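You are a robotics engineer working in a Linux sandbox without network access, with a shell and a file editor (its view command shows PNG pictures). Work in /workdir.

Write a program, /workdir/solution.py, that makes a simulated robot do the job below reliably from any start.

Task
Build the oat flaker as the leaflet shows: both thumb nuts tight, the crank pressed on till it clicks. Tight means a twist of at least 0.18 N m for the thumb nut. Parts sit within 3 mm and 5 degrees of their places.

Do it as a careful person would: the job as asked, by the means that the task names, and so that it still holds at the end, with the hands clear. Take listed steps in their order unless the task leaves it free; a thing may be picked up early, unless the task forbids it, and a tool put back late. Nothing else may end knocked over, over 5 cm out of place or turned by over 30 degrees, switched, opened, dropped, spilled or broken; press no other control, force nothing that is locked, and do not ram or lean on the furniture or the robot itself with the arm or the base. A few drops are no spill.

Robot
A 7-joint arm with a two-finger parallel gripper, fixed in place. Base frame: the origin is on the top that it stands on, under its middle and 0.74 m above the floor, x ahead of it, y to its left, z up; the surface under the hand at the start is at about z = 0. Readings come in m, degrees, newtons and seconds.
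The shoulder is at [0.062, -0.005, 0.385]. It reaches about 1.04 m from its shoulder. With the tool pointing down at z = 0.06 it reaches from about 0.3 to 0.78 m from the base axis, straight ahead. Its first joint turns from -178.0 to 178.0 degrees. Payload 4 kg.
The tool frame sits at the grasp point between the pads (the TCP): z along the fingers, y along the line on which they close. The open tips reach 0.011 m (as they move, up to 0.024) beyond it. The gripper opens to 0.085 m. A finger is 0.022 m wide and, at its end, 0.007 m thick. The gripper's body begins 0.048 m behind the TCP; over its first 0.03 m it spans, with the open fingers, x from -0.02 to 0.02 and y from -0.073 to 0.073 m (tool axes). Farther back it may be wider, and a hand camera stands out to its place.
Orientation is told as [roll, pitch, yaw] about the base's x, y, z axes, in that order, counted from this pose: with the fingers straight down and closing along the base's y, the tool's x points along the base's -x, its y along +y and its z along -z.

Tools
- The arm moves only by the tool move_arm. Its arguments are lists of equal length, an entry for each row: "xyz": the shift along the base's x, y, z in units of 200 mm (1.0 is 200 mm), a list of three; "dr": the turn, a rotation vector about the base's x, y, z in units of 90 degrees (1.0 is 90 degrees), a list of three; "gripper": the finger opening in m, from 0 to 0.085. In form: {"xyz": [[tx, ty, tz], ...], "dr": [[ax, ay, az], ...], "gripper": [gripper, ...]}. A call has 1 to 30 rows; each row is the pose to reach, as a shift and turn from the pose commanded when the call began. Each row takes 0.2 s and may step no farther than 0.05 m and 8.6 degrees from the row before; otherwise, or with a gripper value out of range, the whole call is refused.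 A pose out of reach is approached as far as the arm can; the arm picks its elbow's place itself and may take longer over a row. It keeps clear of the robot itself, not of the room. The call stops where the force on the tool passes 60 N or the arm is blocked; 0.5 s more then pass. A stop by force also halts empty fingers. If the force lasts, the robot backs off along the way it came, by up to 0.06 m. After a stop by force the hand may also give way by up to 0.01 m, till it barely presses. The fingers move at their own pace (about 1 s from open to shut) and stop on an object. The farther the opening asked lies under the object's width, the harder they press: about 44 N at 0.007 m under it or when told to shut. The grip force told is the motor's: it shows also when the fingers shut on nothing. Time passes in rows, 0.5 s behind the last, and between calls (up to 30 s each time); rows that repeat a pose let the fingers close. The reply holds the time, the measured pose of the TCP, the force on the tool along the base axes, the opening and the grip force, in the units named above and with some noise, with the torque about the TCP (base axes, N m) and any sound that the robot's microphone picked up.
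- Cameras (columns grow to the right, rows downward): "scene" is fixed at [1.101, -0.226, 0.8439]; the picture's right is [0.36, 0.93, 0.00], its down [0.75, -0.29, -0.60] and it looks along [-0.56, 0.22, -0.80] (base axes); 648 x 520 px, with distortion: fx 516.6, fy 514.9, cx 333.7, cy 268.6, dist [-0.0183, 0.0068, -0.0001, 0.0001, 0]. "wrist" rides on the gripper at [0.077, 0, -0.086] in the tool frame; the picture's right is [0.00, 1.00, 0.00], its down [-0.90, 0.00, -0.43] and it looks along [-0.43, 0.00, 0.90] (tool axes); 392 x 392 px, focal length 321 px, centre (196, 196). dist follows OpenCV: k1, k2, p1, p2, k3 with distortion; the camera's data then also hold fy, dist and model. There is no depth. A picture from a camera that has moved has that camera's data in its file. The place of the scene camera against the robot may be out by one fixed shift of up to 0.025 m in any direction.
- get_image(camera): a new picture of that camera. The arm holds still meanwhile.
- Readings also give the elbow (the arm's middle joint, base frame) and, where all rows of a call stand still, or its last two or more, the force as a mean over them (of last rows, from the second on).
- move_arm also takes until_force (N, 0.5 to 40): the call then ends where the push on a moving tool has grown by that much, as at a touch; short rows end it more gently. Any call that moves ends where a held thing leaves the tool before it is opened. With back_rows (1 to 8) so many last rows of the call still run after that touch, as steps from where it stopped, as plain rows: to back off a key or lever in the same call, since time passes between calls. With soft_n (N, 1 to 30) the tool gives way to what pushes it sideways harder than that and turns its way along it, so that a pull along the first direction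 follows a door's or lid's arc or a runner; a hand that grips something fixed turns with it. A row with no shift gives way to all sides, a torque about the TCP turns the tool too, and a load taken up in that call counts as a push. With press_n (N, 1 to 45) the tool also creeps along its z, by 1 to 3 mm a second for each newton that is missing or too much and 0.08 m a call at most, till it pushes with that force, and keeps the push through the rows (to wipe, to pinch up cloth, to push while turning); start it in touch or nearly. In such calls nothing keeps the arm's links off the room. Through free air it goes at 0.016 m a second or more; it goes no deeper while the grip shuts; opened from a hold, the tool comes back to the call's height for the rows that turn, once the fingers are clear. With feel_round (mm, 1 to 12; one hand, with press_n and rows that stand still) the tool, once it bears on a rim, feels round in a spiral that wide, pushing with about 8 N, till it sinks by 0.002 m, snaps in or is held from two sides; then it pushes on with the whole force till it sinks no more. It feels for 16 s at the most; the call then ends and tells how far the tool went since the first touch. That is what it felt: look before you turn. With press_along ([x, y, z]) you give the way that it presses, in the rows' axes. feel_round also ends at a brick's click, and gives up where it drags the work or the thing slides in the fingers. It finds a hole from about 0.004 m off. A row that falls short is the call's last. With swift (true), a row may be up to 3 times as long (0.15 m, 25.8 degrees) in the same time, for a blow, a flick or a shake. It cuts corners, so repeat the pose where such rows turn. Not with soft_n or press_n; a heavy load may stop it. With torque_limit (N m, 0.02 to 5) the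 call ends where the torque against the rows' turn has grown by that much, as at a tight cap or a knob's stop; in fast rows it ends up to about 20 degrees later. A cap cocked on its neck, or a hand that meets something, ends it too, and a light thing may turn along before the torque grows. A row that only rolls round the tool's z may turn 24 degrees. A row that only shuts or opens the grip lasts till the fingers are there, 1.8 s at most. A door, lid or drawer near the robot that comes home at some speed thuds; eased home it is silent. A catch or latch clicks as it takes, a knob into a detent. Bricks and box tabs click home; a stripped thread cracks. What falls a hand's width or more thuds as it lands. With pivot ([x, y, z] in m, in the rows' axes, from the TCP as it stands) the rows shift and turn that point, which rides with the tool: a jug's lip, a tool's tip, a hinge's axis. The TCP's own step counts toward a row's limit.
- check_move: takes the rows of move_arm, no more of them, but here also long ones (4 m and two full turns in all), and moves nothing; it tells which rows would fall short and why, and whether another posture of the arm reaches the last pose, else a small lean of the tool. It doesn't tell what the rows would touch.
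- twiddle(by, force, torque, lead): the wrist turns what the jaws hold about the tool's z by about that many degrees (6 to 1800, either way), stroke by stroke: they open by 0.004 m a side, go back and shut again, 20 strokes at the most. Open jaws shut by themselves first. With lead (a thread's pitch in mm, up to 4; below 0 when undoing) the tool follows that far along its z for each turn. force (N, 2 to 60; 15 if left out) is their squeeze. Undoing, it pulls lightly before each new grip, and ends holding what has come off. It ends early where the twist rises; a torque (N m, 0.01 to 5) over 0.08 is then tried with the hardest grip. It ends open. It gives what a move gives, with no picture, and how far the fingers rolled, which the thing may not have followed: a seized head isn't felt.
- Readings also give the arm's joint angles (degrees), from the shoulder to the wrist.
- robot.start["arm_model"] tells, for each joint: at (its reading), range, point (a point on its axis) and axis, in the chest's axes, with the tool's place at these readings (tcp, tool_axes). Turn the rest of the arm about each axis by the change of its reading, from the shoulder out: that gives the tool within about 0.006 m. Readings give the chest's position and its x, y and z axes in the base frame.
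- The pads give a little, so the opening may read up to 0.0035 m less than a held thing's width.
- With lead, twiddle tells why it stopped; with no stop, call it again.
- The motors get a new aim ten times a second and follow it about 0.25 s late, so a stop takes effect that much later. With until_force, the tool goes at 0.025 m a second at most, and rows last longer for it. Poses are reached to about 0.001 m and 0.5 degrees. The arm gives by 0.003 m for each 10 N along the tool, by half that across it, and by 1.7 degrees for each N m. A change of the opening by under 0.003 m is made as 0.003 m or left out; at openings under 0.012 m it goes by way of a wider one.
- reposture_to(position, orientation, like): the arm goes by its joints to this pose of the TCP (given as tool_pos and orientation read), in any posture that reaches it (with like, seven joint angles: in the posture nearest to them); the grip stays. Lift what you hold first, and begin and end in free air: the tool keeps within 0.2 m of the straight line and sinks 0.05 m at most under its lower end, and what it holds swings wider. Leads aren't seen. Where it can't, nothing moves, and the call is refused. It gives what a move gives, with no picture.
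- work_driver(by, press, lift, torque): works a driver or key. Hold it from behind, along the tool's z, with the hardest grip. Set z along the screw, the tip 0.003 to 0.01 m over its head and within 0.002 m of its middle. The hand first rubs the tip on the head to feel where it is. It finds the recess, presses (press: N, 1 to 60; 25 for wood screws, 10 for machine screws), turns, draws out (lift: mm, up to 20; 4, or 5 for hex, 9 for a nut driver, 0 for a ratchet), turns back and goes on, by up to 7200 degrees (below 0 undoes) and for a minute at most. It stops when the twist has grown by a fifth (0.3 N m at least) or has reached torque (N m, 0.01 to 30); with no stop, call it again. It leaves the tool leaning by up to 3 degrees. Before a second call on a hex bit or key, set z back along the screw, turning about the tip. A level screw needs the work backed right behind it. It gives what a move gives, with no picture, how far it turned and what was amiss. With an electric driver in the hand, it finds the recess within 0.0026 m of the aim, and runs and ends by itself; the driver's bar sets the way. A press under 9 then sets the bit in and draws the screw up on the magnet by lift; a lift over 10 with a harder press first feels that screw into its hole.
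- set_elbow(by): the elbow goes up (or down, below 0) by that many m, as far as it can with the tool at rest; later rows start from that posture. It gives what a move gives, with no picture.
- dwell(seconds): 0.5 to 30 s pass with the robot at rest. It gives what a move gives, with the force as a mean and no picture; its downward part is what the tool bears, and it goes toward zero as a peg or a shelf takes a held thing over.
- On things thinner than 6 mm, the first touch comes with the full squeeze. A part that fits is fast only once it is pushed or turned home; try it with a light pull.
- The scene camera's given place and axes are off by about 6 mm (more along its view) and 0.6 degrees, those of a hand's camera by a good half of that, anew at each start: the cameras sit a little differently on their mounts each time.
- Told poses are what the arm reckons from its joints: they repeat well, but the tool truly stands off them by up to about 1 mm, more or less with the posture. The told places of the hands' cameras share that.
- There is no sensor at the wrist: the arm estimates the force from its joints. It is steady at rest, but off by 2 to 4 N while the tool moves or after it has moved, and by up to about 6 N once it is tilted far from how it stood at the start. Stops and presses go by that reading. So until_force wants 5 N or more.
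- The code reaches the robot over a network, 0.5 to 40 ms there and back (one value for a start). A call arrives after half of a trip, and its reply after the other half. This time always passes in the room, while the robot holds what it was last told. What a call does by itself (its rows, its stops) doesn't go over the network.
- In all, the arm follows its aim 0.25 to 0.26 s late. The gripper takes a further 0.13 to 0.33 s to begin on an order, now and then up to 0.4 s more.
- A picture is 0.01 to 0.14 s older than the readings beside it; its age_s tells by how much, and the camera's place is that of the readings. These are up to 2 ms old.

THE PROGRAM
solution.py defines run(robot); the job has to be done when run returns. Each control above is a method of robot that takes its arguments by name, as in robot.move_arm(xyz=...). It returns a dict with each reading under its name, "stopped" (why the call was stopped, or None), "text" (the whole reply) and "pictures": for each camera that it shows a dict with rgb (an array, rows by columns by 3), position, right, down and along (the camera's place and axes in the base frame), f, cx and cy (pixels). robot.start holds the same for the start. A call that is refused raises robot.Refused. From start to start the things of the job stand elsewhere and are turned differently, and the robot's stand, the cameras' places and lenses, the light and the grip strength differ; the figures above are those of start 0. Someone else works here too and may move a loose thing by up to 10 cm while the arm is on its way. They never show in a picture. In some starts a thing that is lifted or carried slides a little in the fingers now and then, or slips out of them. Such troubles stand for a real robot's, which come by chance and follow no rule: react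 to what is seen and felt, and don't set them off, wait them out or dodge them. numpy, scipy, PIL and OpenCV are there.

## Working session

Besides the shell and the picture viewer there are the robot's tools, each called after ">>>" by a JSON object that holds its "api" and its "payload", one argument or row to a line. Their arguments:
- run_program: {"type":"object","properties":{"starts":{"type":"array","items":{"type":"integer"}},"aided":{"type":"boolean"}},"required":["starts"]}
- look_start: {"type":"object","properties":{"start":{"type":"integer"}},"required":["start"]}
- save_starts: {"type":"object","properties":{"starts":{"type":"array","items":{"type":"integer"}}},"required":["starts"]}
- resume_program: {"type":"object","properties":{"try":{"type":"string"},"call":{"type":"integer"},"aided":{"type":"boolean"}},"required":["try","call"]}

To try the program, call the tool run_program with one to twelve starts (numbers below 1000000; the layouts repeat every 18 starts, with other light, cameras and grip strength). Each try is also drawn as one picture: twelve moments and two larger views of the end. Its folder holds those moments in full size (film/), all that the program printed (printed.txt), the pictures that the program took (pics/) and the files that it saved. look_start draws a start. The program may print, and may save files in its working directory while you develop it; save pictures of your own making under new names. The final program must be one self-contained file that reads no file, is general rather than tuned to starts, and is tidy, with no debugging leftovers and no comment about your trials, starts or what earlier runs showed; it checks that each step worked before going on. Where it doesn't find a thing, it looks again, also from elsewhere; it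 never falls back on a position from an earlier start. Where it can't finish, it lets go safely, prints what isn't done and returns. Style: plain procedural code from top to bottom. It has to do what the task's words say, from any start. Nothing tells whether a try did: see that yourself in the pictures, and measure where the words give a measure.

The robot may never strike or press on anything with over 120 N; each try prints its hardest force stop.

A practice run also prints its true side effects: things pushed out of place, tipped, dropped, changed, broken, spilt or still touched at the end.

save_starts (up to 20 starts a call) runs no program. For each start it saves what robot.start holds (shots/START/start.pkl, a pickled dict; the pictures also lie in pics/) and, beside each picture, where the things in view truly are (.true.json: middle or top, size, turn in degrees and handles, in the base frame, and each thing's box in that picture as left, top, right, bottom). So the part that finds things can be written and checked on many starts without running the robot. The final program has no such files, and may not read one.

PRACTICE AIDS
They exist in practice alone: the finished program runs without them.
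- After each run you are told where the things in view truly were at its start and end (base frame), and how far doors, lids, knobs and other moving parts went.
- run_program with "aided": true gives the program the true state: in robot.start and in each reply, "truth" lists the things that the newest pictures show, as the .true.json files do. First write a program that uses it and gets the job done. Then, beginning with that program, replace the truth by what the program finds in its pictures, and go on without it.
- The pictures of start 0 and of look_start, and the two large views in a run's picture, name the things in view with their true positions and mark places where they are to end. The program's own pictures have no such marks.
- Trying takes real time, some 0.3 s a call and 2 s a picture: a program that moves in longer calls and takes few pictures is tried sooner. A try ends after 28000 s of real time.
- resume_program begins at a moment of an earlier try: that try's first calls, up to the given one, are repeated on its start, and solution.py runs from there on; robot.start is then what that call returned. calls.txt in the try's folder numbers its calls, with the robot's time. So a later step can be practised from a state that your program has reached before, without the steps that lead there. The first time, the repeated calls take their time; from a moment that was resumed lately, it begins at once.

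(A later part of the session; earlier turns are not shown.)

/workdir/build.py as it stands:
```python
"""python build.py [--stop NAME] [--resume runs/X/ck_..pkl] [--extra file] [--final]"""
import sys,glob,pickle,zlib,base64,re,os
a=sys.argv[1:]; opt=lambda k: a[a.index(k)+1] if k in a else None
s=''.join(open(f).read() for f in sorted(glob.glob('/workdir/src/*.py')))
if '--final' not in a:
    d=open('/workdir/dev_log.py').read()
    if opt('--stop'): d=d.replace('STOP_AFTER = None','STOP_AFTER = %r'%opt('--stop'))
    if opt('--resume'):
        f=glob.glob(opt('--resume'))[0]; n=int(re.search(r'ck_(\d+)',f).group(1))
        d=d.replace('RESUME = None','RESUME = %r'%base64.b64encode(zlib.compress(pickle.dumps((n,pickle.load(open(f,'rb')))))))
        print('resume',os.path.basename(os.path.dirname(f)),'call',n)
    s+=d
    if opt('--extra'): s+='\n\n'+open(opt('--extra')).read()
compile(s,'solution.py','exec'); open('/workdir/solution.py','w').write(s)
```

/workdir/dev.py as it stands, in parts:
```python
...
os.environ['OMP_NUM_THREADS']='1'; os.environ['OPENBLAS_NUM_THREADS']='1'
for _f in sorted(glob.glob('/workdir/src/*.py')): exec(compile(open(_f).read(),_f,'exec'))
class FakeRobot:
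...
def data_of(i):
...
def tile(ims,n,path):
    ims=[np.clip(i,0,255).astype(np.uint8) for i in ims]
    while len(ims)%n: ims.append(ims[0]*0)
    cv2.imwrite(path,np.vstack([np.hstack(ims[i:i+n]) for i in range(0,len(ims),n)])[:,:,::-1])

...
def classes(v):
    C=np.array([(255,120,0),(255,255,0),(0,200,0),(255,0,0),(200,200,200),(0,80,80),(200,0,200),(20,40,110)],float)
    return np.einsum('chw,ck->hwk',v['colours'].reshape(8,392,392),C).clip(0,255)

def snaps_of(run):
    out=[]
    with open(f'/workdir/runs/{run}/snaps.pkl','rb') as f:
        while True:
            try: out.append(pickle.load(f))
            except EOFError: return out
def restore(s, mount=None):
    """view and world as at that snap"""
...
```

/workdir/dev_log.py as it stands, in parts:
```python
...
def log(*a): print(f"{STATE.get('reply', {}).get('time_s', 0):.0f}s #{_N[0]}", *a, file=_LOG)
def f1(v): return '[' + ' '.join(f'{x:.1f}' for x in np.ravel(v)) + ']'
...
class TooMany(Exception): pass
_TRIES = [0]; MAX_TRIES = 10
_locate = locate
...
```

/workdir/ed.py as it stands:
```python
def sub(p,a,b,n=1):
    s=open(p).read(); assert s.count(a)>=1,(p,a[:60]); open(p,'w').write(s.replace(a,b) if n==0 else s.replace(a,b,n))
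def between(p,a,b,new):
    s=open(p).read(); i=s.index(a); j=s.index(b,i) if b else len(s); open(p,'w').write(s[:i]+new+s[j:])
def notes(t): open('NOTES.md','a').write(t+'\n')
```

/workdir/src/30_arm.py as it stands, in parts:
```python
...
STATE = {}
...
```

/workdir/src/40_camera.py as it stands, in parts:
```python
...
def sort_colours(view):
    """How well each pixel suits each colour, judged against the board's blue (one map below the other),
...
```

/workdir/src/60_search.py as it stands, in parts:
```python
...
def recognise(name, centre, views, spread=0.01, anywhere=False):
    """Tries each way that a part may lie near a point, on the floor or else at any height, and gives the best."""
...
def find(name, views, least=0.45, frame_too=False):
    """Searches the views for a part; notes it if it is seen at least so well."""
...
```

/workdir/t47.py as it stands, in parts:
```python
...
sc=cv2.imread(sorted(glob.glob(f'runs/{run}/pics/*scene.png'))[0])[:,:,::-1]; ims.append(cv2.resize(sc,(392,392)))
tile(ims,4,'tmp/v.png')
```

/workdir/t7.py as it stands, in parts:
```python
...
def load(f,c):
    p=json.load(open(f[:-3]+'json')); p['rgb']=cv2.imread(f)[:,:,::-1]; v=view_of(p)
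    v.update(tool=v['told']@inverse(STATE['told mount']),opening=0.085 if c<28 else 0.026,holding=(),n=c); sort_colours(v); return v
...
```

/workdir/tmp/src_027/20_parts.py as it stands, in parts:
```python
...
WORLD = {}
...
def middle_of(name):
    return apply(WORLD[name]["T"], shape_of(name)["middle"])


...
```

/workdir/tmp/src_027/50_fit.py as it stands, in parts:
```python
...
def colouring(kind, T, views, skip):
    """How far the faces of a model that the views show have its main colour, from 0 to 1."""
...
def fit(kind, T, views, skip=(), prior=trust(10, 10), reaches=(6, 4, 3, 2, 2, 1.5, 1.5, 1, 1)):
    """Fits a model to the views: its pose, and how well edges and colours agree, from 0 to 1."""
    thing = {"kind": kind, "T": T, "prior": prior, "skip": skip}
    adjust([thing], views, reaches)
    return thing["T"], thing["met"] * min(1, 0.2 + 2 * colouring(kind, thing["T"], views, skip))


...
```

```bash
cd /workdir && cat t35.py; grep -n "recognise keeper 2" runs/027_start59/log.txt | cut -c1-120 | head -30
```

```text
"""parts on the frame: found from scratch?"""
exec(open('dev.py').read())
import sys
def case(run,ns,name,truth=None):
    S=[s for s in snaps_of(run) if s['n'] in ns]
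    views=[restore(s) for s in S]; t0=time.time()
    if name in STATE['seated']:
        truth=apply(WORLD['frame']['T']@STATE['seated'][name]['T'],MODELS[KINDS[name]]['middle'])
    elif truth is None: truth=middle_of(name)
    s=dict(S[-1]); s['seated']={n:p for n,p in s['seated'].items() if n!=name}; restore(s); WORLD.pop(name,None)
    pl=likely_places(name,views,3,True)
    q=find(name,views,True)
    print(run,name,len(views),'places',[round(1e3*np.linalg.norm(p-truth)) for p in pl],f'q={q:.2f}',name in WORLD and f1(1e3*(middle_of(name)-truth)),name in WORLD and f"tilt {angle(WORLD[name]['T'][:3,2],Z):.0f}",f'{time.time()-t0:.0f}s',flush=True)
if sys.argv[1]=='a':
    for ns in ((366,368,370),(372,374,376),(378,380,382),(384,386,388),(392,394,396,398)): case('026_start40',ns,'bridge',np.array([.517,.023,.121]))
    for ns in ((565,567,569),(569,571),(573,575,577,579)): case('026_start47',ns,'lid',np.array([.587,.026,.197]))
else:
    globals()['free_homes']=lambda k: []
    for run in sys.argv[2:]:
        import re
        for l in open(f'runs/{run}/log.txt'):
            m=re.search(r'#(\d+)\s+check_seat (.*?) True',l)
            if m: n=int(m.group(1)); case(run,range(n-3,n+1),m.group(2))
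143:454s #243    recognise keeper 2 q=0.33 ('[268.7 -298.7 6.0]', 'up [0.0 -0.0 10.0]')
144:454s #243    recognise keeper 2 q=0.38 ('[266.7 -259.5 8.0]', 'up [-10.0 -0.0 0.0]')
145:481s #260    recognise keeper 2 q=0.31 ('[118.4 38.8 48.0]', 'up [0.0 -10.0 0.0]')
146:481s #260    recognise keeper 2 q=0.19 ('[286.9 215.5 139.7]', 'up [-3.5 -3.5 8.7]')
147:481s #260    recognise keeper 2 q=-0.03 ('[406.5 122.4 22.0]', 'up [-10.0 -0.0 0.0]')
148:481s #260    recognise keeper 2 q=0.57 ('[352.0 314.4 112.9]', 'up [-9.3 0.0 3.8]')
149:481s #260    recognise keeper 2 q=0.00 
150:481s #260    recognise keeper 2 q=0.57 ('[335.4 -208.3 24.9]', 'up [-1.9 -3.4 -9.2]')
151:481s #260    recognise keeper 2 q=0.00 
152:481s #260    recognise keeper 2 q=0.00 
153:481s #260    recognise keeper 2 q=0.00 
154:495s #264    recognise keeper 2 q=0.68 ('[352.6 313.6 112.1]', 'up [4.2 -0.0 9.1]')
155:495s #264    recognise keeper 2 q=0.56 ('[578.7 129.2 31.8]', 'up [5.0 -5.8 6.4]')
156:495s #264    recognise keeper 2 q=0.00 
162:524s #276    recognise keeper 2 q=0.62 ('[352.5 314.5 112.2]', 'up [1.3 0.1 9.9]')
163:524s #276    recognise keeper 2 q=0.00 
164:524s #276    recognise keeper 2 q=0.00 
170:550s #287    recognise keeper 2 q=0.62 ('[351.5 314.8 113.0]', 'up [-0.2 -0.0 10.0]')
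171:550s #287    recognise keeper 2 q=0.00 
172:550s #287    recognise keeper 2 q=0.00 
183:586s #306    recognise keeper 2 q=0.99 ('[471.0 -79.5 20.1]', 'up [-0.0 -0.0 10.0]')
```

```bash
cd /workdir && sed -i 's/MAX_TRIES = 10/MAX_TRIES = 30/' dev_log.py; sed -i 's/q=find(name,views,True)/q=find(name,views,0.45,True)/' t35.py; grep -B2 "0\.44" tmp/t1.txt | cut -c1-200; cat > t49.py <<'E'
exec(open('dev.py').read())
S=snaps_of('027_start59')
for ns in (range(245,261),range(261,265),range(277,288)):
    V=[restore(s) for s in S if s['n'] in ns]; WORLD.pop('keeper 2',None)
    r=recognise('keeper 2',np.array([.3525,.314,.112]),V,anywhere=True); print(len(V),r['quality'],f1(1e3*r['T'][:3,3]))
    print(find('keeper 2',V,0.45,True),'keeper 2' in WORLD and f1(1e3*middle_of('keeper 2')))
E
(python t49.py; python t35.py a) > tmp/o1 2>&1 & python t35.py b 027_start60 027_start65 > tmp/o2 2>&1; wait; cat tmp/o1 tmp/o2
```

```text
0 11s 40s [-0.  -0.  -0.   0.3 -0.1  0.1]  board 1mm leaflet 3mm
    fra0.93 sco0.93 hop0.97 cra1.00 dri0.92 bri0.93 lid0.94 nut0.84(**0mm 26/35**) nut0.96 kee0.92 kee0.96 bea0.88 bea0.92 idl0.86
    close: bea0.44 kee0.98 idl0.82 hop1.06 nut0.92 cra0.84
7 0.4676029539397408 [357.4 312.3 111.0]
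0.33744095994156986 False
2 0.5002786660214067 [357.1 309.2 100.1]
0.3742681493280106 False
3 0.4890232112043276 [357.4 313.0 118.1]
0 False
026_start40 bridge 3 places [37, 41, 100] q=0.81 [0.5 0.0 0.2] tilt 4 2s
026_start40 bridge 3 places [33, 32, 109] q=0.79 [1.8 -0.2 0.6] tilt 4 2s
026_start40 bridge 3 places [38, 30, 191] q=0.89 [1.2 -0.5 0.5] tilt 4 1s
026_start40 bridge 3 places [38, 62, 56] q=0.82 [1.6 -0.1 0.4] tilt 5 1s
026_start40 bridge 4 places [38, 43, 82] q=0.82 [1.5 -0.3 0.4] tilt 4 1s
026_start47 lid 3 places [8, 34, 64] q=0.90 [0.9 0.2 0.8] tilt 11 3s
026_start47 lid 2 places [7, 37, 120] q=0.97 [0.8 0.2 1.1] tilt 11 1s
026_start47 lid 4 places [7, 37, 90] q=0.92 [0.9 0.1 1.6] tilt 11 2s
027_start60 scoop 2 places [23, 46, 66] q=0.82 [-0.0 -1.7 0.3] tilt 1 5s
027_start60 bearing 1 2 places [24, 120, 175] q=0.95 [0.8 0.2 0.7] tilt 0 3s
027_start60 bearing 2 2 places [163, 113, 20] q=0.99 [0.5 -0.6 0.2] tilt 1 3s
027_start60 idle roller 2 places [21, 22, 74] q=0.78 [-0.1 -2.0 2.8] tilt 3 1s
027_start60 drive roller 2 places [33, 21, 69] q=0.66 [0.3 -1.5 1.6] tilt 17 3s
027_start60 keeper 1 2 places [33, 33, 65] q=0.72 [-0.0 -1.5 2.5] tilt 26 5s
027_start60 keeper 2 2 places [33, 25, 102] q=0.90 [-1.2 -0.3 0.0] tilt 0 2s
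027_start60 bridge 2 places [33, 41, 74] q=0.92 [0.4 -0.3 0.8] tilt 0 1s
027_start60 nut 1 2 places [5, 26, 37] q=0.80 [1.3 1.5 1.6] tilt 23 5s
027_start60 nut 2 2 places [9, 53, 96] q=0.70 [-0.0 0.5 4.9] tilt 58 5s
027_start60 hopper 2 places [15, 25, 40] q=1.06 [1.4 0.3 0.6] tilt 0 3s
027_start60 lid 2 places [19, 14, 50] q=0.92 [1.0 -0.5 -1.3] tilt 0 2s
027_start60 crank 2 places [24, 47, 29] q=0.70 [14.6 -3.7 -46.9] tilt 147 5s
027_start65 scoop 2 places [23, 39, 67] q=0.73 [12.9 8.8 0.3] tilt 1 13s
027_start65 bearing 1 2 places [20, 20, 152] q=0.95 [0.3 1.2 -0.1] tilt 1 3s
027_start65 bearing 2 2 places [21, 86, 132] q=0.74 [0.3 -1.8 2.7] tilt 118 4s
027_start65 idle roller 2 places [15, 27, 126] q=0.65 [1.6 -6.4 7.2] tilt 9 2s
027_start65 drive roller 2 places [23, 113, 34] q=0.58 [4.2 -1.9 -1.7] tilt 29 3s
027_start65 keeper 1 2 places [25, 132, 89] q=0.62 [0.8 1.3 4.0] tilt 44 7s
027_start65 keeper 2 2 places [33, 21, 133] q=0.72 [1.1 -2.3 -0.1] tilt 125 3s
027_start65 bridge 2 places [44, 28, 28] q=0.95 [0.2 -0.1 -0.2] tilt 0 1s
027_start65 nut 1 2 places [11, 101, 128] q=0.70 [-0.1 -0.2 -0.2] tilt 2 4s
027_start65 nut 2 2 places [45, 7, 96] q=0.83 [-0.0 1.6 2.8] tilt 28 4s
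027_start65 hopper 2 places [15, 26, 39] q=1.05 [0.5 -0.5 -0.9] tilt 0 2s
027_start65 lid 2 places [18, 18, 47] q=0.87 [1.3 0.2 -2.2] tilt 1 1s
027_start65 crank 2 places [32, 46, 24] q=0.80 [3.5 -0.2 -0.9] tilt 5 1s
```

```bash
cd /workdir && cat > t50.py <<'E'
import os
exec(open('dev.py').read().replace("/workdir/src/", os.environ.get('SRC','/workdir/src')+'/'))
d=data_of(0); m,W=pickle.load(open('tmp/w0.pkl','rb')); STATE['mount']=m; WORLD.update(W)
t,vs=d['close'][0]
for v in vs: sort_colours(v)
name=min(('bearing 1','bearing 2'),key=lambda n:np.linalg.norm(middle_of(n)-t['centre']))
for k in range(3):
    r=recognise(name,np.array(t['centre'])+0.003,vs,0.005); print(t['tilt'],r['quality'],fit('bearing',r['T'],vs,(name,))[1],colouring('bearing',r['T'],vs,(name,)))
tile([x for v in vs for x in (v['rgb'],classes(v))],4,'tmp/v.png')
E
SRC=/workdir/tmp/src_027 python t50.py; python t50.py
```

```text
90 0.47069807786845436 0.5682335046009607 0.6121035221527481
90 0.47069807786845436 0.5682335046009607 0.6121035221527481
90 0.47069807786845436 0.5682335046009607 0.6121035221527481
90 0.5794234039815763 0.41472430383888714 0.732898347820149
90 0.4565049374835125 0.5698953212772978 0.6107098222947095
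90 0.4565049374835125 0.5698953212772978 0.6107098222947095
```

View /workdir/tmp/v.png

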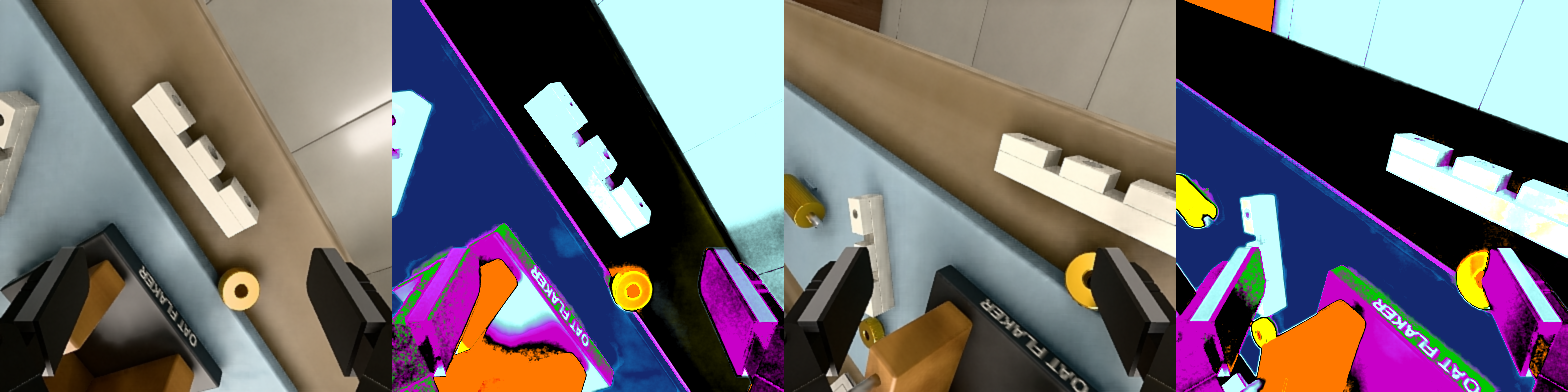

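```bash
cd /workdir && cp -r src tmp/src_029 && python build.py && python - <<'E'
from ed import *
notes("Run 029 launched (aided; 72,73,75,77,79,80,82,84,85,87,88,89), backup tmp/src_029; install tries 24. ALWAYS grep logs for 'leant|blocked' (bash scan.sh 029)")
E
cat > scan.sh <<'E'
for r in runs/$1_*; do echo "== ${r:5} $(tail -1 $r/printed.txt | cut -c1-150) | leant $(grep -c 'leant\|blocked' $r/log.txt) slips $(grep -c 'left the tool' $r/log.txt) takeFalse $(grep -c 'take .* False' $r/log.txt) seatFalse $(grep -c 'check_seat .* False' $r/log.txt) locFalse $(grep -c 'locate .* False' $r/log.txt) drags $(grep -c 'drag ' $r/log.txt) maxtries $(awk '/INSTALL /{n=0} /  plan /{n++; if(n>m){m=n; w=$4 $5}} END{print m,w}' $r/log.txt)"; done
E
bash scan.sh 027
```

```text
== 027_start54 The oat flaker is built. | leant 0 slips 3 takeFalse 3 seatFalse 0 locFalse 0 drags 0 maxtries 6 bridgecost
== 027_start56 The oat flaker is built. | leant 0 slips 1 takeFalse 2 seatFalse 0 locFalse 0 drags 0 maxtries 2 scoopcost
== 027_start57 The oat flaker is built. | leant 6 slips 1 takeFalse 6 seatFalse 1 locFalse 0 drags 0 maxtries 7 nut2
== 027_start58 The oat flaker is built. | leant 0 slips 0 takeFalse 3 seatFalse 0 locFalse 0 drags 0 maxtries 5 crankcost
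== 027_start59 The oat flaker is built. | leant 0 slips 2 takeFalse 3 seatFalse 0 locFalse 0 drags 0 maxtries 4 keeper2
== 027_start60 The oat flaker is built. | leant 0 slips 0 takeFalse 0 seatFalse 0 locFalse 0 drags 1 maxtries 2 keeper1
== 027_start63 The oat flaker is built. | leant 0 slips 4 takeFalse 1 seatFalse 0 locFalse 0 drags 0 maxtries 10 nut2
== 027_start65 The oat flaker is built. | leant 0 slips 0 takeFalse 0 seatFalse 1 locFalse 0 drags 0 maxtries 3 nut2
== 027_start66 Stopped: dev: Stuck('the bearing was not found'). Not fitted: bearing 2, idle roller, drive roller, keeper 1, keeper 2, bridge, nut 1, nut 2, hopper,  | leant 0 slips 0 takeFalse 0 seatFalse 0 locFalse 1 drags 0 maxtries 2 scoopcost
== 027_start67 The oat flaker is built. | leant 0 slips 0 takeFalse 2 seatFalse 0 locFalse 0 drags 1 maxtries 2 scoopcost
== 027_start68 The oat flaker is built. | leant 0 slips 0 takeFalse 0 seatFalse 0 locFalse 0 drags 0 maxtries 2 scoopcost
== 027_start70 The oat flaker is built. | leant 0 slips 0 takeFalse 4 seatFalse 0 locFalse 0 drags 0 maxtries 7 crankcost
```

>>> {"api": "run_program", "payload": {
  "starts": [72,73,75,77,79,80,82,84,85,87,88,89],
  "aided": true
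}}

```text
start 72: the program ran to its end; ended at 1332 s after 558 calls; force stops 0; side effects: none; picture: runs/029_start72/film.png
truly, at the start (base frame, m): flaker frame middle [0.548, -0.018, 0.076], turned 135.0 degrees; flake scoop middle [0.826, -0.291, 0.032], turned 135.0 degrees; bearing bar middle [0.588, 0.127, 0.008], turned -133.0 degrees; keeper bar middle [0.733, -0.327, 0.02], turned -158.0 degrees; bearing bar middle [0.461, 0.096, 0.025], turned -20.0 degrees; keeper bar middle [0.735, -0.063, 0.019], turned 124.0 degrees; drive roller middle [0.343, 0.185, 0.029], turned 45.0 degrees; idle roller middle [0.741, -0.213, 0.029], turned 45.0 degrees; bridge plate middle [0.622, -0.205, 0.026], turned 135.0 degrees; hopper middle [0.365, -0.081, 0.031], turned 18.0 degrees; hopper lid middle [0.311, 0.048, 0.03], turned 131.0 degrees; thumb nut middle [0.631, 0.049, 0.01], turned -113.0 degrees; thumb nut middle [0.415, 0.03, 0.021], turned -144.0 degrees; crank handle middle [0.232, 0.192, 0.024], turned -135.0 degrees; flaker board middle [0.53, -0.035, 0.011], turned 135.0 degrees; flaker leaflet middle [0.345, -0.248, 0.133], turned 132.0 degrees
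truly, at the end (base frame, m): flaker frame middle [0.548, -0.018, 0.076], turned 135.0 degrees; flake scoop middle [0.557, -0.008, 0.048], turned 135.0 degrees; bearing bar middle [0.577, -0.048, 0.095], turned 135.0 degrees; keeper bar middle [0.519, 0.012, 0.112], turned -45.0 degrees; bearing bar middle [0.518, 0.011, 0.095], turned -45.0 degrees; keeper bar middle [0.578, -0.048, 0.112], turned 135.0 degrees; drive roller middle [0.55, 0.001, 0.101], turned 45.0 degrees; idle roller middle [0.537, -0.031, 0.101], turned 45.0 degrees; bridge plate middle [0.547, -0.018, 0.122], turned 135.0 degrees; hopper middle [0.547, -0.019, 0.151], turned 45.0 degrees; hopper lid middle [0.547, -0.019, 0.193], turned 126.0 degrees; thumb nut middle [0.518, 0.012, 0.133], turned -179.0 degrees; crank handle middle [0.494, 0.054, 0.076], turned -135.0 degrees; flaker board middle [0.53, -0.035, 0.011], turned 135.0 degrees; flaker leaflet middle [0.345, -0.248, 0.133], turned 132.0 degrees
The oat flaker is built.

start 73: the program ran to its end; ended at 1334 s after 561 calls; force stops 0; side effects: none; picture: runs/029_start73/film.png
truly, at the start (base frame, m): flaker frame middle [0.475, 0.085, 0.076], turned 44.0 degrees; flake scoop middle [0.199, -0.19, 0.032], turned 44.0 degrees; bearing bar middle [0.425, -0.071, 0.025], turned -132.0 degrees; keeper bar middle [0.42, 0.204, 0.02], turned -137.0 degrees; bearing bar middle [0.634, 0.094, 0.022], turned -165.0 degrees; keeper bar middle [0.716, 0.247, 0.02], turned -28.0 degrees; drive roller middle [0.679, 0.288, 0.029], turned -46.0 degrees; idle roller middle [0.277, -0.106, 0.029], turned -46.0 degrees; bridge plate middle [0.287, 0.013, 0.026], turned 44.0 degrees; hopper middle [0.473,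 0.284, 0.047], turned 147.0 degrees; hopper lid middle [0.587, 0.349, 0.03], turned -143.0 degrees; thumb nut middle [0.316, -0.157, 0.021], turned -35.0 degrees; thumb nut middle [0.551, 0.255, 0.021], turned 166.0 degrees; crank handle middle [0.688, 0.399, 0.024], turned 134.0 degrees; flaker board middle [0.457, 0.103, 0.011], turned 44.0 degrees
truly, at the end (base frame, m): flaker frame middle [0.475, 0.085, 0.076], turned 44.0 degrees; flake scoop middle [0.485, 0.076, 0.048], turned 44.0 degrees; bearing bar middle [0.444, 0.056, 0.095], turned -136.0 degrees; keeper bar middle [0.505, 0.115, 0.112], turned -135.0 degrees; bearing bar middle [0.505, 0.115, 0.095], turned -136.0 degrees; keeper bar middle [0.444, 0.055, 0.112], turned -136.0 degrees; drive roller middle [0.495, 0.084, 0.101], turned 134.0 degrees; idle roller middle [0.464, 0.097, 0.101], turned -46.0 degrees; bridge plate middle [0.475, 0.085, 0.122], turned 44.0 degrees; hopper middle [0.475, 0.084, 0.151], turned 132.0 degrees; hopper lid middle [0.476, 0.084, 0.193], turned -156.0 degrees; thumb nut middle [0.505, 0.115, 0.133], turned 3.0 degrees; crank handle middle [0.55, 0.138, 0.076], turned 134.0 degrees; flaker board middle [0.457, 0.103, 0.011], turned 44.0 degrees; flaker leaflet middle [0.288, 0.312, 0.133], turned 46.0 degrees
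The oat flaker is built.

start 75: the program ran to its end; ended at 1778 s after 782 calls; force stops 0; side effects: none; picture: runs/029_start75/film.png
truly, at the start (base frame, m): flaker frame middle [0.447, 0.354, 0.076], turned 166.0 degrees; flake scoop middle [0.429, -0.04, 0.032], turned 90.0 degrees; bearing bar middle [0.455, 0.225, 0.025], turned 90.0 degrees; keeper bar middle [0.313, -0.007, 0.02], turned -39.0 degrees; bearing bar middle [0.548, 0.189, 0.008], turned 176.0 degrees; keeper bar middle [0.344, 0.519, 0.02], turned -170.0 degrees; drive roller middle [0.423, 0.638, 0.029], turned 0.0 degrees; idle roller middle [0.423, 0.075, 0.029], turned 0.0 degrees; bridge plate middle [0.345, 0.165, 0.026], turned 90.0 degrees; hopper middle [0.311, 0.347, 0.047], turned 64.0 degrees; hopper lid middle [0.493, 0.674, 0.03], turned -179.0 degrees; thumb nut middle [0.413, 0.188, 0.021], turned 15.0 degrees; thumb nut middle [0.265, 0.559, 0.013], turned -91.0 degrees; crank handle middle [0.35, 0.722, 0.024], turned -180.0 degrees; flaker board middle [0.4, 0.35, 0.011], turned 90.0 degrees; flaker leaflet middle [0.127, 0.353, 0.133], turned 94.0 degrees
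truly, at the end (base frame, m): flaker frame middle [0.447, 0.353, 0.076], turned 166.0 degrees; flake scoop middle [0.449, 0.367, 0.048], turned 166.0 degrees; bearing bar middle [0.406, 0.363, 0.095], turned 166.0 degrees; keeper bar middle [0.488, 0.343, 0.112], turned -15.0 degrees; bearing bar middle [0.488, 0.342, 0.095], turned -15.0 degrees; keeper bar middle [0.407, 0.364, 0.112], turned 165.0 degrees; drive roller middle [0.438, 0.371, 0.101], turned 75.0 degrees; idle roller middle [0.443, 0.338, 0.101], turned -105.0 degrees; bridge plate middle [0.447, 0.353, 0.122], turned -14.0 degrees; hopper middle [0.446, 0.353, 0.151], turned 53.0 degrees; hopper lid middle [0.445, 0.352, 0.193], turned 167.0 degrees; thumb nut middle [0.407, 0.364, 0.133], turned 24.0 degrees; thumb nut middle [0.488, 0.343, 0.133], turned 41.0 degrees; crank handle middle [0.364, 0.39, 0.076], turned -105.0 degrees; flaker leaflet middle [0.127, 0.353, 0.133], turned 94.0 degrees; flaker board middle [0.4, 0.35, 0.011], turned 90.0 degrees
The oat flaker is built.

start 77: the program ran to its end; ended at 1870 s after 754 calls; force stops 0; side effects: none; picture: runs/029_start77/film.png
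truly, at the start (base frame, m): flaker frame middle [0.389, 0.298, 0.076], turned -23.0 degrees; flake scoop middle [0.429, -0.09, 0.032], turned 90.0 degrees; bearing bar middle [0.509, 0.002, 0.025], turned 79.0 degrees; keeper bar middle [0.529, 0.134, 0.018], turned -123.0 degrees; bearing bar middle [0.531, 0.553, 0.022], turned 91.0 degrees; keeper bar middle [0.397, 0.749, 0.008], turned 4.0 degrees; drive roller middle [0.423, 0.588, 0.029], turned 0.0 degrees; idle roller middle [0.423, 0.025, 0.029], turned 0.0 degrees; bridge plate middle [0.345, 0.115, 0.026], turned 90.0 degrees; hopper middle [0.299, 0.443, 0.047], turned 99.0 degrees; hopper lid middle [0.3, 0.59, 0.03], turned -77.0 degrees; thumb nut middle [0.333, -0.072, 0.021], turned -47.0 degrees; thumb nut middle [0.265, 0.523, 0.013], turned -94.0 degrees; crank handle middle [0.35, 0.672, 0.024], turned -180.0 degrees; flaker leaflet middle [0.132, 0.373, 0.133], turned 95.0 degrees
truly, at the end (base frame, m): flaker frame middle [0.389, 0.298, 0.076], turned -23.0 degrees; flake scoop middle [0.383, 0.285, 0.048], turned -22.0 degrees; bearing bar middle [0.428, 0.282, 0.095], turned 157.0 degrees; keeper bar middle [0.35, 0.315, 0.112], turned -23.0 degrees; bearing bar middle [0.35, 0.315, 0.095], turned 157.0 degrees; keeper bar middle [0.427, 0.282, 0.112], turned 158.0 degrees; drive roller middle [0.395, 0.279, 0.101], turned 67.0 degrees; idle roller middle [0.395, 0.314, 0.101], turned -113.0 degrees; bridge plate middle [0.388, 0.298, 0.122], turned -23.0 degrees; hopper middle [0.388, 0.299, 0.151], turned 69.0 degrees; hopper lid middle [0.389, 0.299, 0.193], turned -108.0 degrees; thumb nut middle [0.427, 0.282, 0.133], turned -16.0 degrees; thumb nut middle [0.35, 0.315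, 0.133], turned -72.0 degrees; crank handle middle [0.467, 0.25, 0.076], turned 68.0 degrees; flaker board middle [0.4, 0.3, 0.011], turned 90.0 degrees; flaker leaflet middle [0.132, 0.373, 0.133], turned 95.0 degrees
The oat flaker is built.

start 79: the program ran to its end; ended at 1326 s after 542 calls; force stops 0; side effects: none; picture: runs/029_start79/film.png
truly, at the start (base frame, m): flaker frame middle [0.48, 0.313, 0.076], turned -29.0 degrees; flake scoop middle [0.428, -0.04, 0.032], turned 90.0 degrees; bearing bar middle [0.304, 0.296, 0.025], turned -134.0 degrees; keeper bar middle [0.506, 0.13, 0.02], turned -20.0 degrees; bearing bar middle [0.285, 0.454, 0.025], turned -86.0 degrees; keeper bar middle [0.455, 0.527, 0.02], turned 90.0 degrees; drive roller middle [0.423, 0.638, 0.029], turned 0.0 degrees; idle roller middle [0.423, 0.075, 0.029], turned 0.0 degrees; bridge plate middle [0.345, 0.165, 0.026], turned 90.0 degrees; hopper middle [0.281, 0.561, 0.047], turned -69.0 degrees; hopper lid middle [0.514, 0.675, 0.03], turned 150.0 degrees; thumb nut middle [0.534, -0.02, 0.013], turned -86.0 degrees; thumb nut middle [0.336, 0.64, 0.021], turned 85.0 degrees; crank handle middle [0.35, 0.721, 0.024], turned 180.0 degrees; flaker leaflet middle [0.119, 0.375, 0.133], turned 90.0 degrees; flaker board middle [0.4, 0.35, 0.011], turned 90.0 degrees
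truly, at the end (base frame, m): flaker frame middle [0.48, 0.313, 0.076], turned -29.0 degrees; flake scoop middle [0.475, 0.301, 0.048], turned -29.0 degrees; bearing bar middle [0.444, 0.334, 0.095], turned 151.0 degrees; keeper bar middle [0.444, 0.334, 0.112], turned -28.0 degrees; bearing bar middle [0.517, 0.293, 0.095], turned -29.0 degrees; keeper bar middle [0.518, 0.293, 0.112], turned 151.0 degrees; drive roller middle [0.485, 0.293, 0.101], turned -119.0 degrees; idle roller middle [0.488, 0.328, 0.101], turned -119.0 degrees; bridge plate middle [0.481, 0.313, 0.122], turned -29.0 degrees; hopper middle [0.48, 0.314, 0.151], turned -109.0 degrees; hopper lid middle [0.48, 0.315, 0.193], turned 121.0 degrees; thumb nut middle [0.444, 0.334, 0.133], turned -44.0 degrees; thumb nut middle [0.517, 0.293, 0.133], turned 43.0 degrees; crank handle middle [0.552, 0.256, 0.076], turned -120.0 degrees; flaker board middle [0.4, 0.35, 0.011], turned 90.0 degrees
The oat flaker is built.

start 80: the program ran to its end; ended at 1705 s after 718 calls; force stops 0; side effects: none; picture: runs/029_start80/film.png
truly, at the start (base frame, m): flaker frame middle [0.452, 0.083, 0.076], turned -172.0 degrees; flake scoop middle [0.208, -0.193, 0.032], turned 44.0 degrees; bearing bar middle [0.161, -0.089, 0.025], turned 89.0 degrees; keeper bar middle [0.402, -0.073, 0.02], turned -159.0 degrees; bearing bar middle [0.564, 0.192, 0.025], turned 43.0 degrees; keeper bar middle [0.633, 0.184, 0.02], turned 44.0 degrees; drive roller middle [0.69, 0.284, 0.029], turned -46.0 degrees; idle roller middle [0.286, -0.108, 0.029], turned -46.0 degrees; bridge plate middle [0.297, 0.01, 0.026], turned 44.0 degrees; hopper middle [0.519, 0.302, 0.047], turned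 112.0 degrees; hopper lid middle [0.576, 0.39, 0.025], turned -87.0 degrees; thumb nut middle [0.354, -0.174, 0.021], turned 120.0 degrees; thumb nut middle [0.792, 0.265, 0.021], turned 149.0 degrees; crank handle middle [0.699, 0.394, 0.024], turned 134.0 degrees; flaker leaflet middle [0.267, 0.305, 0.133], turned 45.0 degrees
truly, at the end (base frame, m): flaker frame middle [0.452, 0.083, 0.076], turned -172.0 degrees; flake scoop middle [0.45, 0.097, 0.048], turned -173.0 degrees; bearing bar middle [0.494, 0.089, 0.095], turned -172.0 degrees; keeper bar middle [0.493, 0.089, 0.112], turned -172.0 degrees; bearing bar middle [0.41, 0.078, 0.095], turned -173.0 degrees; keeper bar middle [0.41, 0.078, 0.112], turned 8.0 degrees; drive roller middle [0.436, 0.097, 0.101], turned -82.0 degrees; idle roller middle [0.454, 0.068, 0.101], turned -83.0 degrees; bridge plate middle [0.452, 0.084, 0.122], turned 8.0 degrees; hopper middle [0.451, 0.085, 0.151], turned 83.0 degrees; hopper lid middle [0.451, 0.084, 0.193], turned -165.0 degrees; thumb nut middle [0.493, 0.089, 0.133], turned 158.0 degrees; thumb nut middle [0.41, 0.078, 0.133], turned 123.0 degrees; crank handle middle [0.36, 0.088, 0.076], turned 96.0 degrees; flaker leaflet middle [0.267, 0.305, 0.133], turned 45.0 degrees; flaker board middle [0.468, 0.1, 0.011], turned 44.0 degrees
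The oat flaker is built.

start 82: the program ran to its end; ended at 1582 s after 694 calls; force stops 0; side effects: none; picture: runs/029_start82/film.png
truly, at the start (base frame, m): flaker frame middle [0.538, -0.084, 0.076], turned 134.0 degrees; flake scoop middle [0.811, -0.363, 0.032], turned 134.0 degrees; bearing bar middle [0.444, -0.179, 0.025], turned 121.0 degrees; keeper bar middle [0.682, -0.191, 0.02], turned 134.0 degrees; bearing bar middle [0.375, 0.21, 0.025], turned 80.0 degrees; keeper bar middle [0.332, -0.011, 0.02], turned -35.0 degrees; drive roller middle [0.337, 0.122, 0.029], turned 44.0 degrees; idle roller middle [0.727, -0.284, 0.029], turned 44.0 degrees; bridge plate middle [0.609, -0.273, 0.026], turned 134.0 degrees; hopper middle [0.401, -0.132, 0.047], turned -144.0 degrees; hopper lid middle [0.271, 0.053, 0.03], turned 167.0 degrees; thumb nut middle [0.597, -0.013, 0.021], turned -70.0 degrees; thumb nut middle [0.552, 0.062, 0.013], turned 136.0 degrees; crank handle middle [0.226, 0.131, 0.024], turned -136.0 degrees; flaker board middle [0.52, -0.102, 0.011], turned 134.0 degrees
truly, at the end (base frame, m): flaker frame middle [0.538, -0.084, 0.076], turned 134.0 degrees; flake scoop middle [0.549, -0.076, 0.048], turned 134.0 degrees; bearing bar middle [0.51, -0.054, 0.095], turned -46.0 degrees; keeper bar middle [0.568, -0.115, 0.112], turned 133.0 degrees; bearing bar middle [0.568, -0.115, 0.095], turned 134.0 degrees; keeper bar middle [0.51, -0.054, 0.112], turned 134.0 degrees; drive roller middle [0.541, -0.064, 0.101], turned -136.0 degrees; idle roller middle [0.527, -0.096, 0.101], turned 43.0 degrees; bridge plate middle [0.539, -0.085, 0.122], turned 134.0 degrees; hopper middle [0.54, -0.084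, 0.151], turned -132.0 degrees; hopper lid middle [0.541, -0.084, 0.193], turned 151.0 degrees; thumb nut middle [0.509, -0.054, 0.133], turned -147.0 degrees; thumb nut middle [0.567, -0.115, 0.133], turned -17.0 degrees; crank handle middle [0.488, -0.008, 0.076], turned 44.0 degrees; flaker board middle [0.52, -0.102, 0.011], turned 134.0 degrees; flaker leaflet middle [0.348, -0.319, 0.133], turned 136.0 degrees
The oat flaker is built.

start 84: the program ran to its end; ended at 1642 s after 691 calls; force stops 0; side effects: none; picture: runs/029_start84/film.png
truly, at the start (base frame, m): flaker frame middle [0.565, -0.076, 0.076], turned -165.0 degrees; flake scoop middle [0.812, -0.361, 0.032], turned 135.0 degrees; bearing bar middle [0.89, -0.329, 0.025], turned 49.0 degrees; keeper bar middle [0.681, -0.191, 0.02], turned 135.0 degrees; bearing bar middle [0.175, 0.028, 0.008], turned 63.0 degrees; keeper bar middle [0.433, 0.062, 0.02], turned 135.0 degrees; drive roller middle [0.332, 0.119, 0.029], turned 45.0 degrees; idle roller middle [0.727, -0.283, 0.029], turned 45.0 degrees; bridge plate middle [0.608, -0.273, 0.026], turned 135.0 degrees; hopper middle [0.422, -0.141, 0.047], turned 22.0 degrees; hopper lid middle [0.355, -0.07, 0.03], turned 24.0 degrees; thumb nut middle [0.483, -0.223, 0.021], turned -49.0 degrees; thumb nut middle [0.323, 0.225, 0.021], turned 120.0 degrees; crank handle middle [0.222, 0.127, 0.024], turned -135.0 degrees; flaker board middle [0.518, -0.103, 0.011], turned 135.0 degrees; flaker leaflet middle [0.346, -0.322, 0.133], turned 132.0 degrees
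truly, at the end (base frame, m): flaker frame middle [0.565, -0.076, 0.076], turned -165.0 degrees; flake scoop middle [0.56, -0.063, 0.048], turned -166.0 degrees; bearing bar middle [0.605, -0.066, 0.095], turned 15.0 degrees; keeper bar middle [0.523, -0.087, 0.112], turned 15.0 degrees; bearing bar middle [0.524, -0.088, 0.095], turned 15.0 degrees; keeper bar middle [0.605, -0.066, 0.112], turned 15.0 degrees; drive roller middle [0.547, -0.065, 0.101], turned 105.0 degrees; idle roller middle [0.567, -0.092, 0.101], turned 105.0 degrees; bridge plate middle [0.564, -0.076, 0.122], turned -165.0 degrees; hopper middle [0.565, -0.076, 0.151], turned 23.0 degrees; hopper lid middle [0.565, -0.075, 0.193], turned 27.0 degrees; thumb nut middle [0.524, -0.087, 0.133], turned -31.0 degrees; thumb nut middle [0.605, -0.065, 0.133], turned -21.0 degrees; crank handle middle [0.473, -0.084, 0.076], turned 105.0 degrees; flaker board middle [0.518, -0.103, 0.011], turned 135.0 degrees; flaker leaflet middle [0.346, -0.322, 0.133], turned 132.0 degrees
The oat flaker is built.

start 85: the program ran to its end; ended at 1749 s after 764 calls; force stops 0; side effects: none; picture: runs/029_start85/film.png
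truly, at the start (base frame, m): flaker frame middle [0.569, 0.002, 0.076], turned 146.0 degrees; flake scoop middle [0.826, -0.291, 0.032], turned 135.0 degrees; bearing bar middle [0.526, -0.188, 0.025], turned -144.0 degrees; keeper bar middle [0.629, -0.317, 0.006], turned -134.0 degrees; bearing bar middle [0.464, 0.096, 0.025], turned -50.0 degrees; keeper bar middle [0.274, 0.083, 0.02], turned -85.0 degrees; drive roller middle [0.343, 0.185, 0.029], turned 45.0 degrees; idle roller middle [0.741, -0.213, 0.029], turned 45.0 degrees; bridge plate middle [0.622, -0.205, 0.026], turned 135.0 degrees; hopper middle [0.398, 0.022, 0.047], turned -53.0 degrees; hopper lid middle [0.44, -0.092, 0.03], turned -32.0 degrees; thumb nut middle [0.82, -0.14, 0.01], turned 20.0 degrees; thumb nut middle [0.417, 0.271, 0.013], turned 133.0 degrees; crank handle middle [0.232, 0.192, 0.024], turned -135.0 degrees; flaker board middle [0.53, -0.035, 0.011], turned 135.0 degrees; flaker leaflet middle [0.34, -0.246, 0.133], turned 138.0 degrees
truly, at the end (base frame, m): flaker frame middle [0.569, 0.002, 0.076], turned 145.0 degrees; flake scoop middle [0.579, 0.012, 0.048], turned 145.0 degrees; bearing bar middle [0.535, 0.026, 0.095], turned 145.0 degrees; keeper bar middle [0.604, -0.021, 0.112], turned -35.0 degrees; bearing bar middle [0.605, -0.022, 0.095], turned -35.0 degrees; keeper bar middle [0.535, 0.026, 0.112], turned 146.0 degrees; drive roller middle [0.567, 0.023, 0.101], turned -124.0 degrees; bridge plate middle [0.569, 0.003, 0.122], turned 145.0 degrees; hopper middle [0.57, 0.003, 0.151], turned -63.0 degrees; hopper lid middle [0.571, 0.003, 0.193], turned -24.0 degrees; thumb nut middle [0.535, 0.026, 0.133], turned 8.0 degrees; thumb nut middle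 [0.604, -0.022, 0.133], turned 84.0 degrees; crank handle middle [0.504, 0.067, 0.076], turned 56.0 degrees; flaker board middle [0.531, -0.035, 0.011], turned 135.0 degrees; flaker leaflet middle [0.34, -0.246, 0.133], turned 138.0 degrees
The oat flaker is built.

start 87: the program ran to its end; ended at 1773 s after 791 calls; force stops 0; side effects: none; picture: runs/029_start87/film.png
truly, at the start (base frame, m): flaker frame middle [0.4, -0.325, 0.076], turned 0.0 degrees; flake scoop middle [0.01, -0.328, 0.032], turned 0.0 degrees; bearing bar middle [0.46, -0.184, 0.025], turned -160.0 degrees; keeper bar middle [0.071, -0.232, 0.02], turned -82.0 degrees; bearing bar middle [0.558, -0.364, 0.025], turned 64.0 degrees; keeper bar middle [0.349, -0.198, 0.02], turned 80.0 degrees; drive roller middle [0.688, -0.323, 0.029], turned -90.0 degrees; idle roller middle [0.125, -0.323, 0.029], turned -90.0 degrees; bridge plate middle [0.215, -0.245, 0.026], turned 0.0 degrees; hopper middle [0.564, -0.215, 0.047], turned -111.0 degrees; hopper lid middle [0.674, -0.209, 0.03], turned -14.0 degrees; thumb nut middle [0.222, -0.319, 0.021], turned 98.0 degrees; thumb nut middle [0.423, -0.419, 0.021], turned -42.0 degrees; crank handle middle [0.772, -0.25, 0.024], turned 90.0 degrees; flaker leaflet middle [0.4, -0.02, 0.133], turned 0.0 degrees
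truly, at the end (base frame, m): flaker frame middle [0.4, -0.325, 0.076], turned 0.0 degrees; flake scoop middle [0.401, -0.338, 0.048], turned 0.0 degrees; bearing bar middle [0.442, -0.324, 0.095], turned -180.0 degrees; keeper bar middle [0.358, -0.326, 0.112], turned 0.0 degrees; bearing bar middle [0.357, -0.325, 0.095], turned 0.0 degrees; keeper bar middle [0.442, -0.325, 0.112], turned 0.0 degrees; drive roller middle [0.413, -0.34, 0.101], turned -89.0 degrees; idle roller middle [0.399, -0.309, 0.101], turned -89.0 degrees; bridge plate middle [0.4, -0.325, 0.122], turned 0.0 degrees; hopper middle [0.399, -0.326, 0.151], turned -131.0 degrees; hopper lid middle [0.399, -0.326, 0.193], turned -38.0 degrees; thumb nut middle [0.358, -0.325, 0.133], turned 102.0 degrees; thumb nut middle [0.442, -0.325, 0.133], turned -38.0 degrees; crank handle middle [0.49, -0.337, 0.076], turned 91.0 degrees; flaker board middle [0.4, -0.3, 0.011], turned 0.0 degrees; flaker leaflet middle [0.4, -0.02, 0.133], turned 0.0 degrees
The oat flaker is built.

start 88: the program ran to its end; ended at 1606 s after 717 calls; force stops 0; side effects: none; picture: runs/029_start88/film.png
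truly, at the start (base frame, m): flaker frame middle [0.431, 0.393, 0.075], turned 100.0 degrees; flake scoop middle [0.834, 0.32, 0.032], turned 179.0 degrees; bearing bar middle [0.644, 0.409, 0.025], turned 93.0 degrees; keeper bar middle [0.758, 0.179, 0.02], turned -158.0 degrees; bearing bar middle [0.32, 0.353, 0.025], turned 179.0 degrees; keeper bar middle [0.408, 0.186, 0.02], turned -139.0 degrees; drive roller middle [0.156, 0.323, 0.029], turned 89.0 degrees; idle roller middle [0.719, 0.316, 0.029], turned 89.0 degrees; bridge plate middle [0.628, 0.239, 0.026], turned 179.0 degrees; hopper middle [0.271, 0.217, 0.047], turned 16.0 degrees; hopper lid middle [0.188, 0.262, 0.03], turned 1.0 degrees; thumb nut middle [0.863, 0.444, 0.007], turned -73.0 degrees; thumb nut middle [0.044, 0.341, 0.021], turned -35.0 degrees; crank handle middle [0.072, 0.251, 0.024], turned -91.0 degrees; flaker board middle [0.444, 0.297, 0.011], turned 179.0 degrees; flaker leaflet middle [0.45, 0.02, 0.133], turned 180.0 degrees
truly, at the end (base frame, m): flaker frame middle [0.429, 0.356, 0.076], turned 99.0 degrees; flake scoop middle [0.442, 0.358, 0.048], turned 99.0 degrees; bearing bar middle [0.423, 0.398, 0.095], turned 99.0 degrees; keeper bar middle [0.423, 0.398, 0.112], turned -80.0 degrees; bearing bar middle [0.436, 0.315, 0.095], turned 99.0 degrees; keeper bar middle [0.436, 0.315, 0.112], turned -81.0 degrees; drive roller middle [0.443, 0.372, 0.101], turned 9.0 degrees; idle roller middle [0.414, 0.354, 0.101], turned 10.0 degrees; bridge plate middle [0.429, 0.356, 0.122], turned 99.0 degrees; hopper middle [0.429, 0.357, 0.151], turned 3.0 degrees; hopper lid middle [0.43, 0.357, 0.193], turned -27.0 degrees; thumb nut middle [0.422, 0.398, 0.133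], turned -100.0 degrees; thumb nut middle [0.436, 0.315, 0.133], turned -109.0 degrees; crank handle middle [0.429, 0.448, 0.076], turned -171.0 degrees; flaker board middle [0.444, 0.296, 0.011], turned 179.0 degrees; flaker leaflet middle [0.45, 0.02, 0.133], turned 180.0 degrees
The oat flaker is built.

start 89: the program ran to its end; ended at 1725 s after 721 calls; force stops 0; side effects: none; picture: runs/029_start89/film.png
truly, at the start (base frame, m): flaker frame middle [0.586, -0.09, 0.076], turned -36.0 degrees; flake scoop middle [0.812, -0.38, 0.032], turned 132.0 degrees; bearing bar middle [0.654, -0.166, 0.025], turned 132.0 degrees; keeper bar middle [0.689, -0.204, 0.02], turned 132.0 degrees; bearing bar middle [0.502, -0.24, 0.025], turned 48.0 degrees; keeper bar middle [0.422, 0.151, 0.02], turned -145.0 degrees; drive roller middle [0.353, 0.119, 0.029], turned 42.0 degrees; idle roller middle [0.731, -0.298, 0.029], turned 42.0 degrees; bridge plate middle [0.613, -0.284, 0.026], turned 132.0 degrees; hopper middle [0.373, -0.017, 0.047], turned 4.0 degrees; hopper lid middle [0.248, 0.005, 0.025], turned -52.0 degrees; thumb nut middle [0.799, -0.232, 0.021], turned 80.0 degrees; thumb nut middle [0.412, -0.099, 0.021], turned 106.0 degrees; crank handle middle [0.243, 0.132, 0.024], turned -138.0 degrees; flaker board middle [0.529, -0.11, 0.011], turned 132.0 degrees; flaker leaflet middle [0.401, -0.36, 0.133], turned 138.0 degrees
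truly, at the end (base frame, m): flaker frame middle [0.586, -0.09, 0.076], turned -36.0 degrees; flake scoop middle [0.578, -0.1, 0.048], turned -36.0 degrees; bearing bar middle [0.552, -0.065, 0.095], turned 144.0 degrees; keeper bar middle [0.621, -0.114, 0.112], turned 144.0 degrees; bearing bar middle [0.62, -0.115, 0.095], turned 144.0 degrees; keeper bar middle [0.552, -0.065, 0.112], turned -36.0 degrees; drive roller middle [0.587, -0.11, 0.101], turned -126.0 degrees; idle roller middle [0.595, -0.077, 0.101], turned 54.0 degrees; bridge plate middle [0.586, -0.09, 0.122], turned 144.0 degrees; hopper middle [0.585, -0.09, 0.151], turned 0.0 degrees; hopper lid middle [0.586, -0.09, 0.193], turned 3.0 degrees; thumb nut middle [0.62, -0.114, 0.133], turned -12.0 degrees; thumb nut middle [0.552, -0.065, 0.133], turned 109.0 degrees; crank handle middle [0.649, -0.155, 0.076], turned -129.0 degrees; flaker board middle [0.529, -0.11, 0.011], turned 132.0 degrees; flaker leaflet middle [0.401, -0.36, 0.133], turned 138.0 degrees
The oat flaker is built.
```

```bash
cd /workdir && python - <<'E'
from ed import *
notes("Run 029: all 12 built by true end positions, no stops/side effects (nut hidden in 72,73; idle roller in 85 -> check logs)")
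E
bash scan.sh 029; for r in 72 73 85; do grep "check_seat \(nut\|idle\)" runs/029_start$r/log.txt | cut -c1-175; done; for r in runs/029_*; do echo -n "${r:14} snaps:$(grep -c "'snap'" $r/log.txt) "; grep "twiddle" $r/log.txt | grep "rose to" | sed "s/.*'torque': \([0-9.]*\).*/\1/" | tr '\n' ' '; echo; done
```

```text
== 029_start72 The oat flaker is built. | leant 0 slips 0 takeFalse 0 seatFalse 0 locFalse 0 drags 0 maxtries 2 scoopcost
== 029_start73 The oat flaker is built. | leant 0 slips 0 takeFalse 0 seatFalse 0 locFalse 0 drags 0 maxtries 3 crankcost
== 029_start75 The oat flaker is built. | leant 0 slips 1 takeFalse 0 seatFalse 1 locFalse 0 drags 0 maxtries 4 crankcost
== 029_start77 The oat flaker is built. | leant 0 slips 1 takeFalse 0 seatFalse 0 locFalse 0 drags 2 maxtries 4 keeper2
== 029_start79 The oat flaker is built. | leant 0 slips 0 takeFalse 0 seatFalse 0 locFalse 0 drags 0 maxtries 2 nut2
== 029_start80 The oat flaker is built. | leant 0 slips 4 takeFalse 1 seatFalse 0 locFalse 0 drags 0 maxtries 4 crankcost
== 029_start82 The oat flaker is built. | leant 0 slips 1 takeFalse 1 seatFalse 0 locFalse 0 drags 0 maxtries 3 scoopcost
== 029_start84 The oat flaker is built. | leant 0 slips 2 takeFalse 0 seatFalse 0 locFalse 0 drags 0 maxtries 4 nut1
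== 029_start85 The oat flaker is built. | leant 0 slips 1 takeFalse 0 seatFalse 0 locFalse 0 drags 4 maxtries 6 crankcost
== 029_start87 The oat flaker is built. | leant 0 slips 2 takeFalse 0 seatFalse 0 locFalse 0 drags 0 maxtries 7 scoopcost
== 029_start88 The oat flaker is built. | leant 0 slips 1 takeFalse 0 seatFalse 0 locFalse 0 drags 0 maxtries 5 nut2
== 029_start89 The oat flaker is built. | leant 0 slips 2 takeFalse 2 seatFalse 0 locFalse 0 drags 0 maxtries 4 bearing1
391s #205   check_seat idle roller True turn[0.0 0.0 0.0] shift[-1.8 0.3 0.0] seen turn[-0.0 -0.1 -0.4] shift[-1.8 0.7 0.0] ERR[-0.8 -0.7 0.7] tilt 90/90
865s #385   check_seat nut 1 True turn[0.0 0.0 0.0] shift[0.0 0.0 0.0] seen turn[-0.3 -0.4 0.0] shift[0.3 -0.3 -0.3] ERR[-0.7 -0.8 0.6] tilt 0/0
1168s #461   check_seat nut 2 True turn[0.0 0.0 0.0] shift[0.0 0.0 0.0] seen turn[1.3 0.2 -0.0] shift[-0.5 0.3 0.8] ERR[-1.3 -1.0 0.4] tilt 0/0
307s #159   check_seat idle roller True turn[0.0 0.0 0.0] shift[-0.0 -0.3 0.0] seen turn[0.0 0.9 -0.3] shift[-0.0 -0.8 -0.1] ERR[0.2 0.6 0.8] tilt 90/90
787s #344   check_seat nut 1 True turn[0.0 0.0 0.0] shift[0.0 0.0 0.0] seen turn[0.3 -0.1 0.0] shift[0.1 -0.0 -0.1] ERR[-0.1 -1.4 0.7] tilt 0/0
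1047s #398   check_seat nut 2 True turn[0.0 0.0 0.0] shift[0.0 0.0 0.0] seen turn[-1.3 0.1 0.0] shift[-0.7 -0.4 -0.2] ERR[0.3 -0.0 0.6] tilt 0/0
407s #218   check_seat idle roller True turn[0.0 0.0 0.0] shift[-2.0 -0.3 0.0] seen turn[-0.0 0.2 -0.2] shift[-2.0 -0.8 -0.2] ERR[0.0 -1.2 0.6] tilt 90/90
961s #440   check_seat nut 1 True turn[0.0 0.0 0.0] shift[0.0 0.0 0.0] seen turn[1.3 -0.1 0.0] shift[-0.2 -0.0 -0.3] ERR[0.6 -0.0 0.3] tilt 0/0
1275s #518   check_seat nut 2 True turn[0.0 0.0 0.0] shift[0.0 0.0 0.0] seen turn[-0.3 -0.0 0.0] shift[0.0 -0.1 -0.5] ERR[0.5 -0.6 0.5] tilt 0/0
72 snaps:1 0.24 0.24 0.34 
73 snaps:1 0.24 0.24 0.34 
75 snaps:1 0.24 0.34 0.24 0.34 
77 snaps:1 0.24 0.34 0.24 0.34 
79 snaps:1 0.24 0.24 
80 snaps:1 0.24 0.34 0.24 
82 snaps:1 0.24 0.34 0.24 
84 snaps:1 0.24 0.34 0.24 0.34 
85 snaps:1 0.24 0.34 0.24 0.34 
87 snaps:1 0.24 0.34 0.24 0.34 
88 snaps:1 0.24 0.34 0.24 0.34 
89 snaps:1 0.24 0.34 0.24 
```

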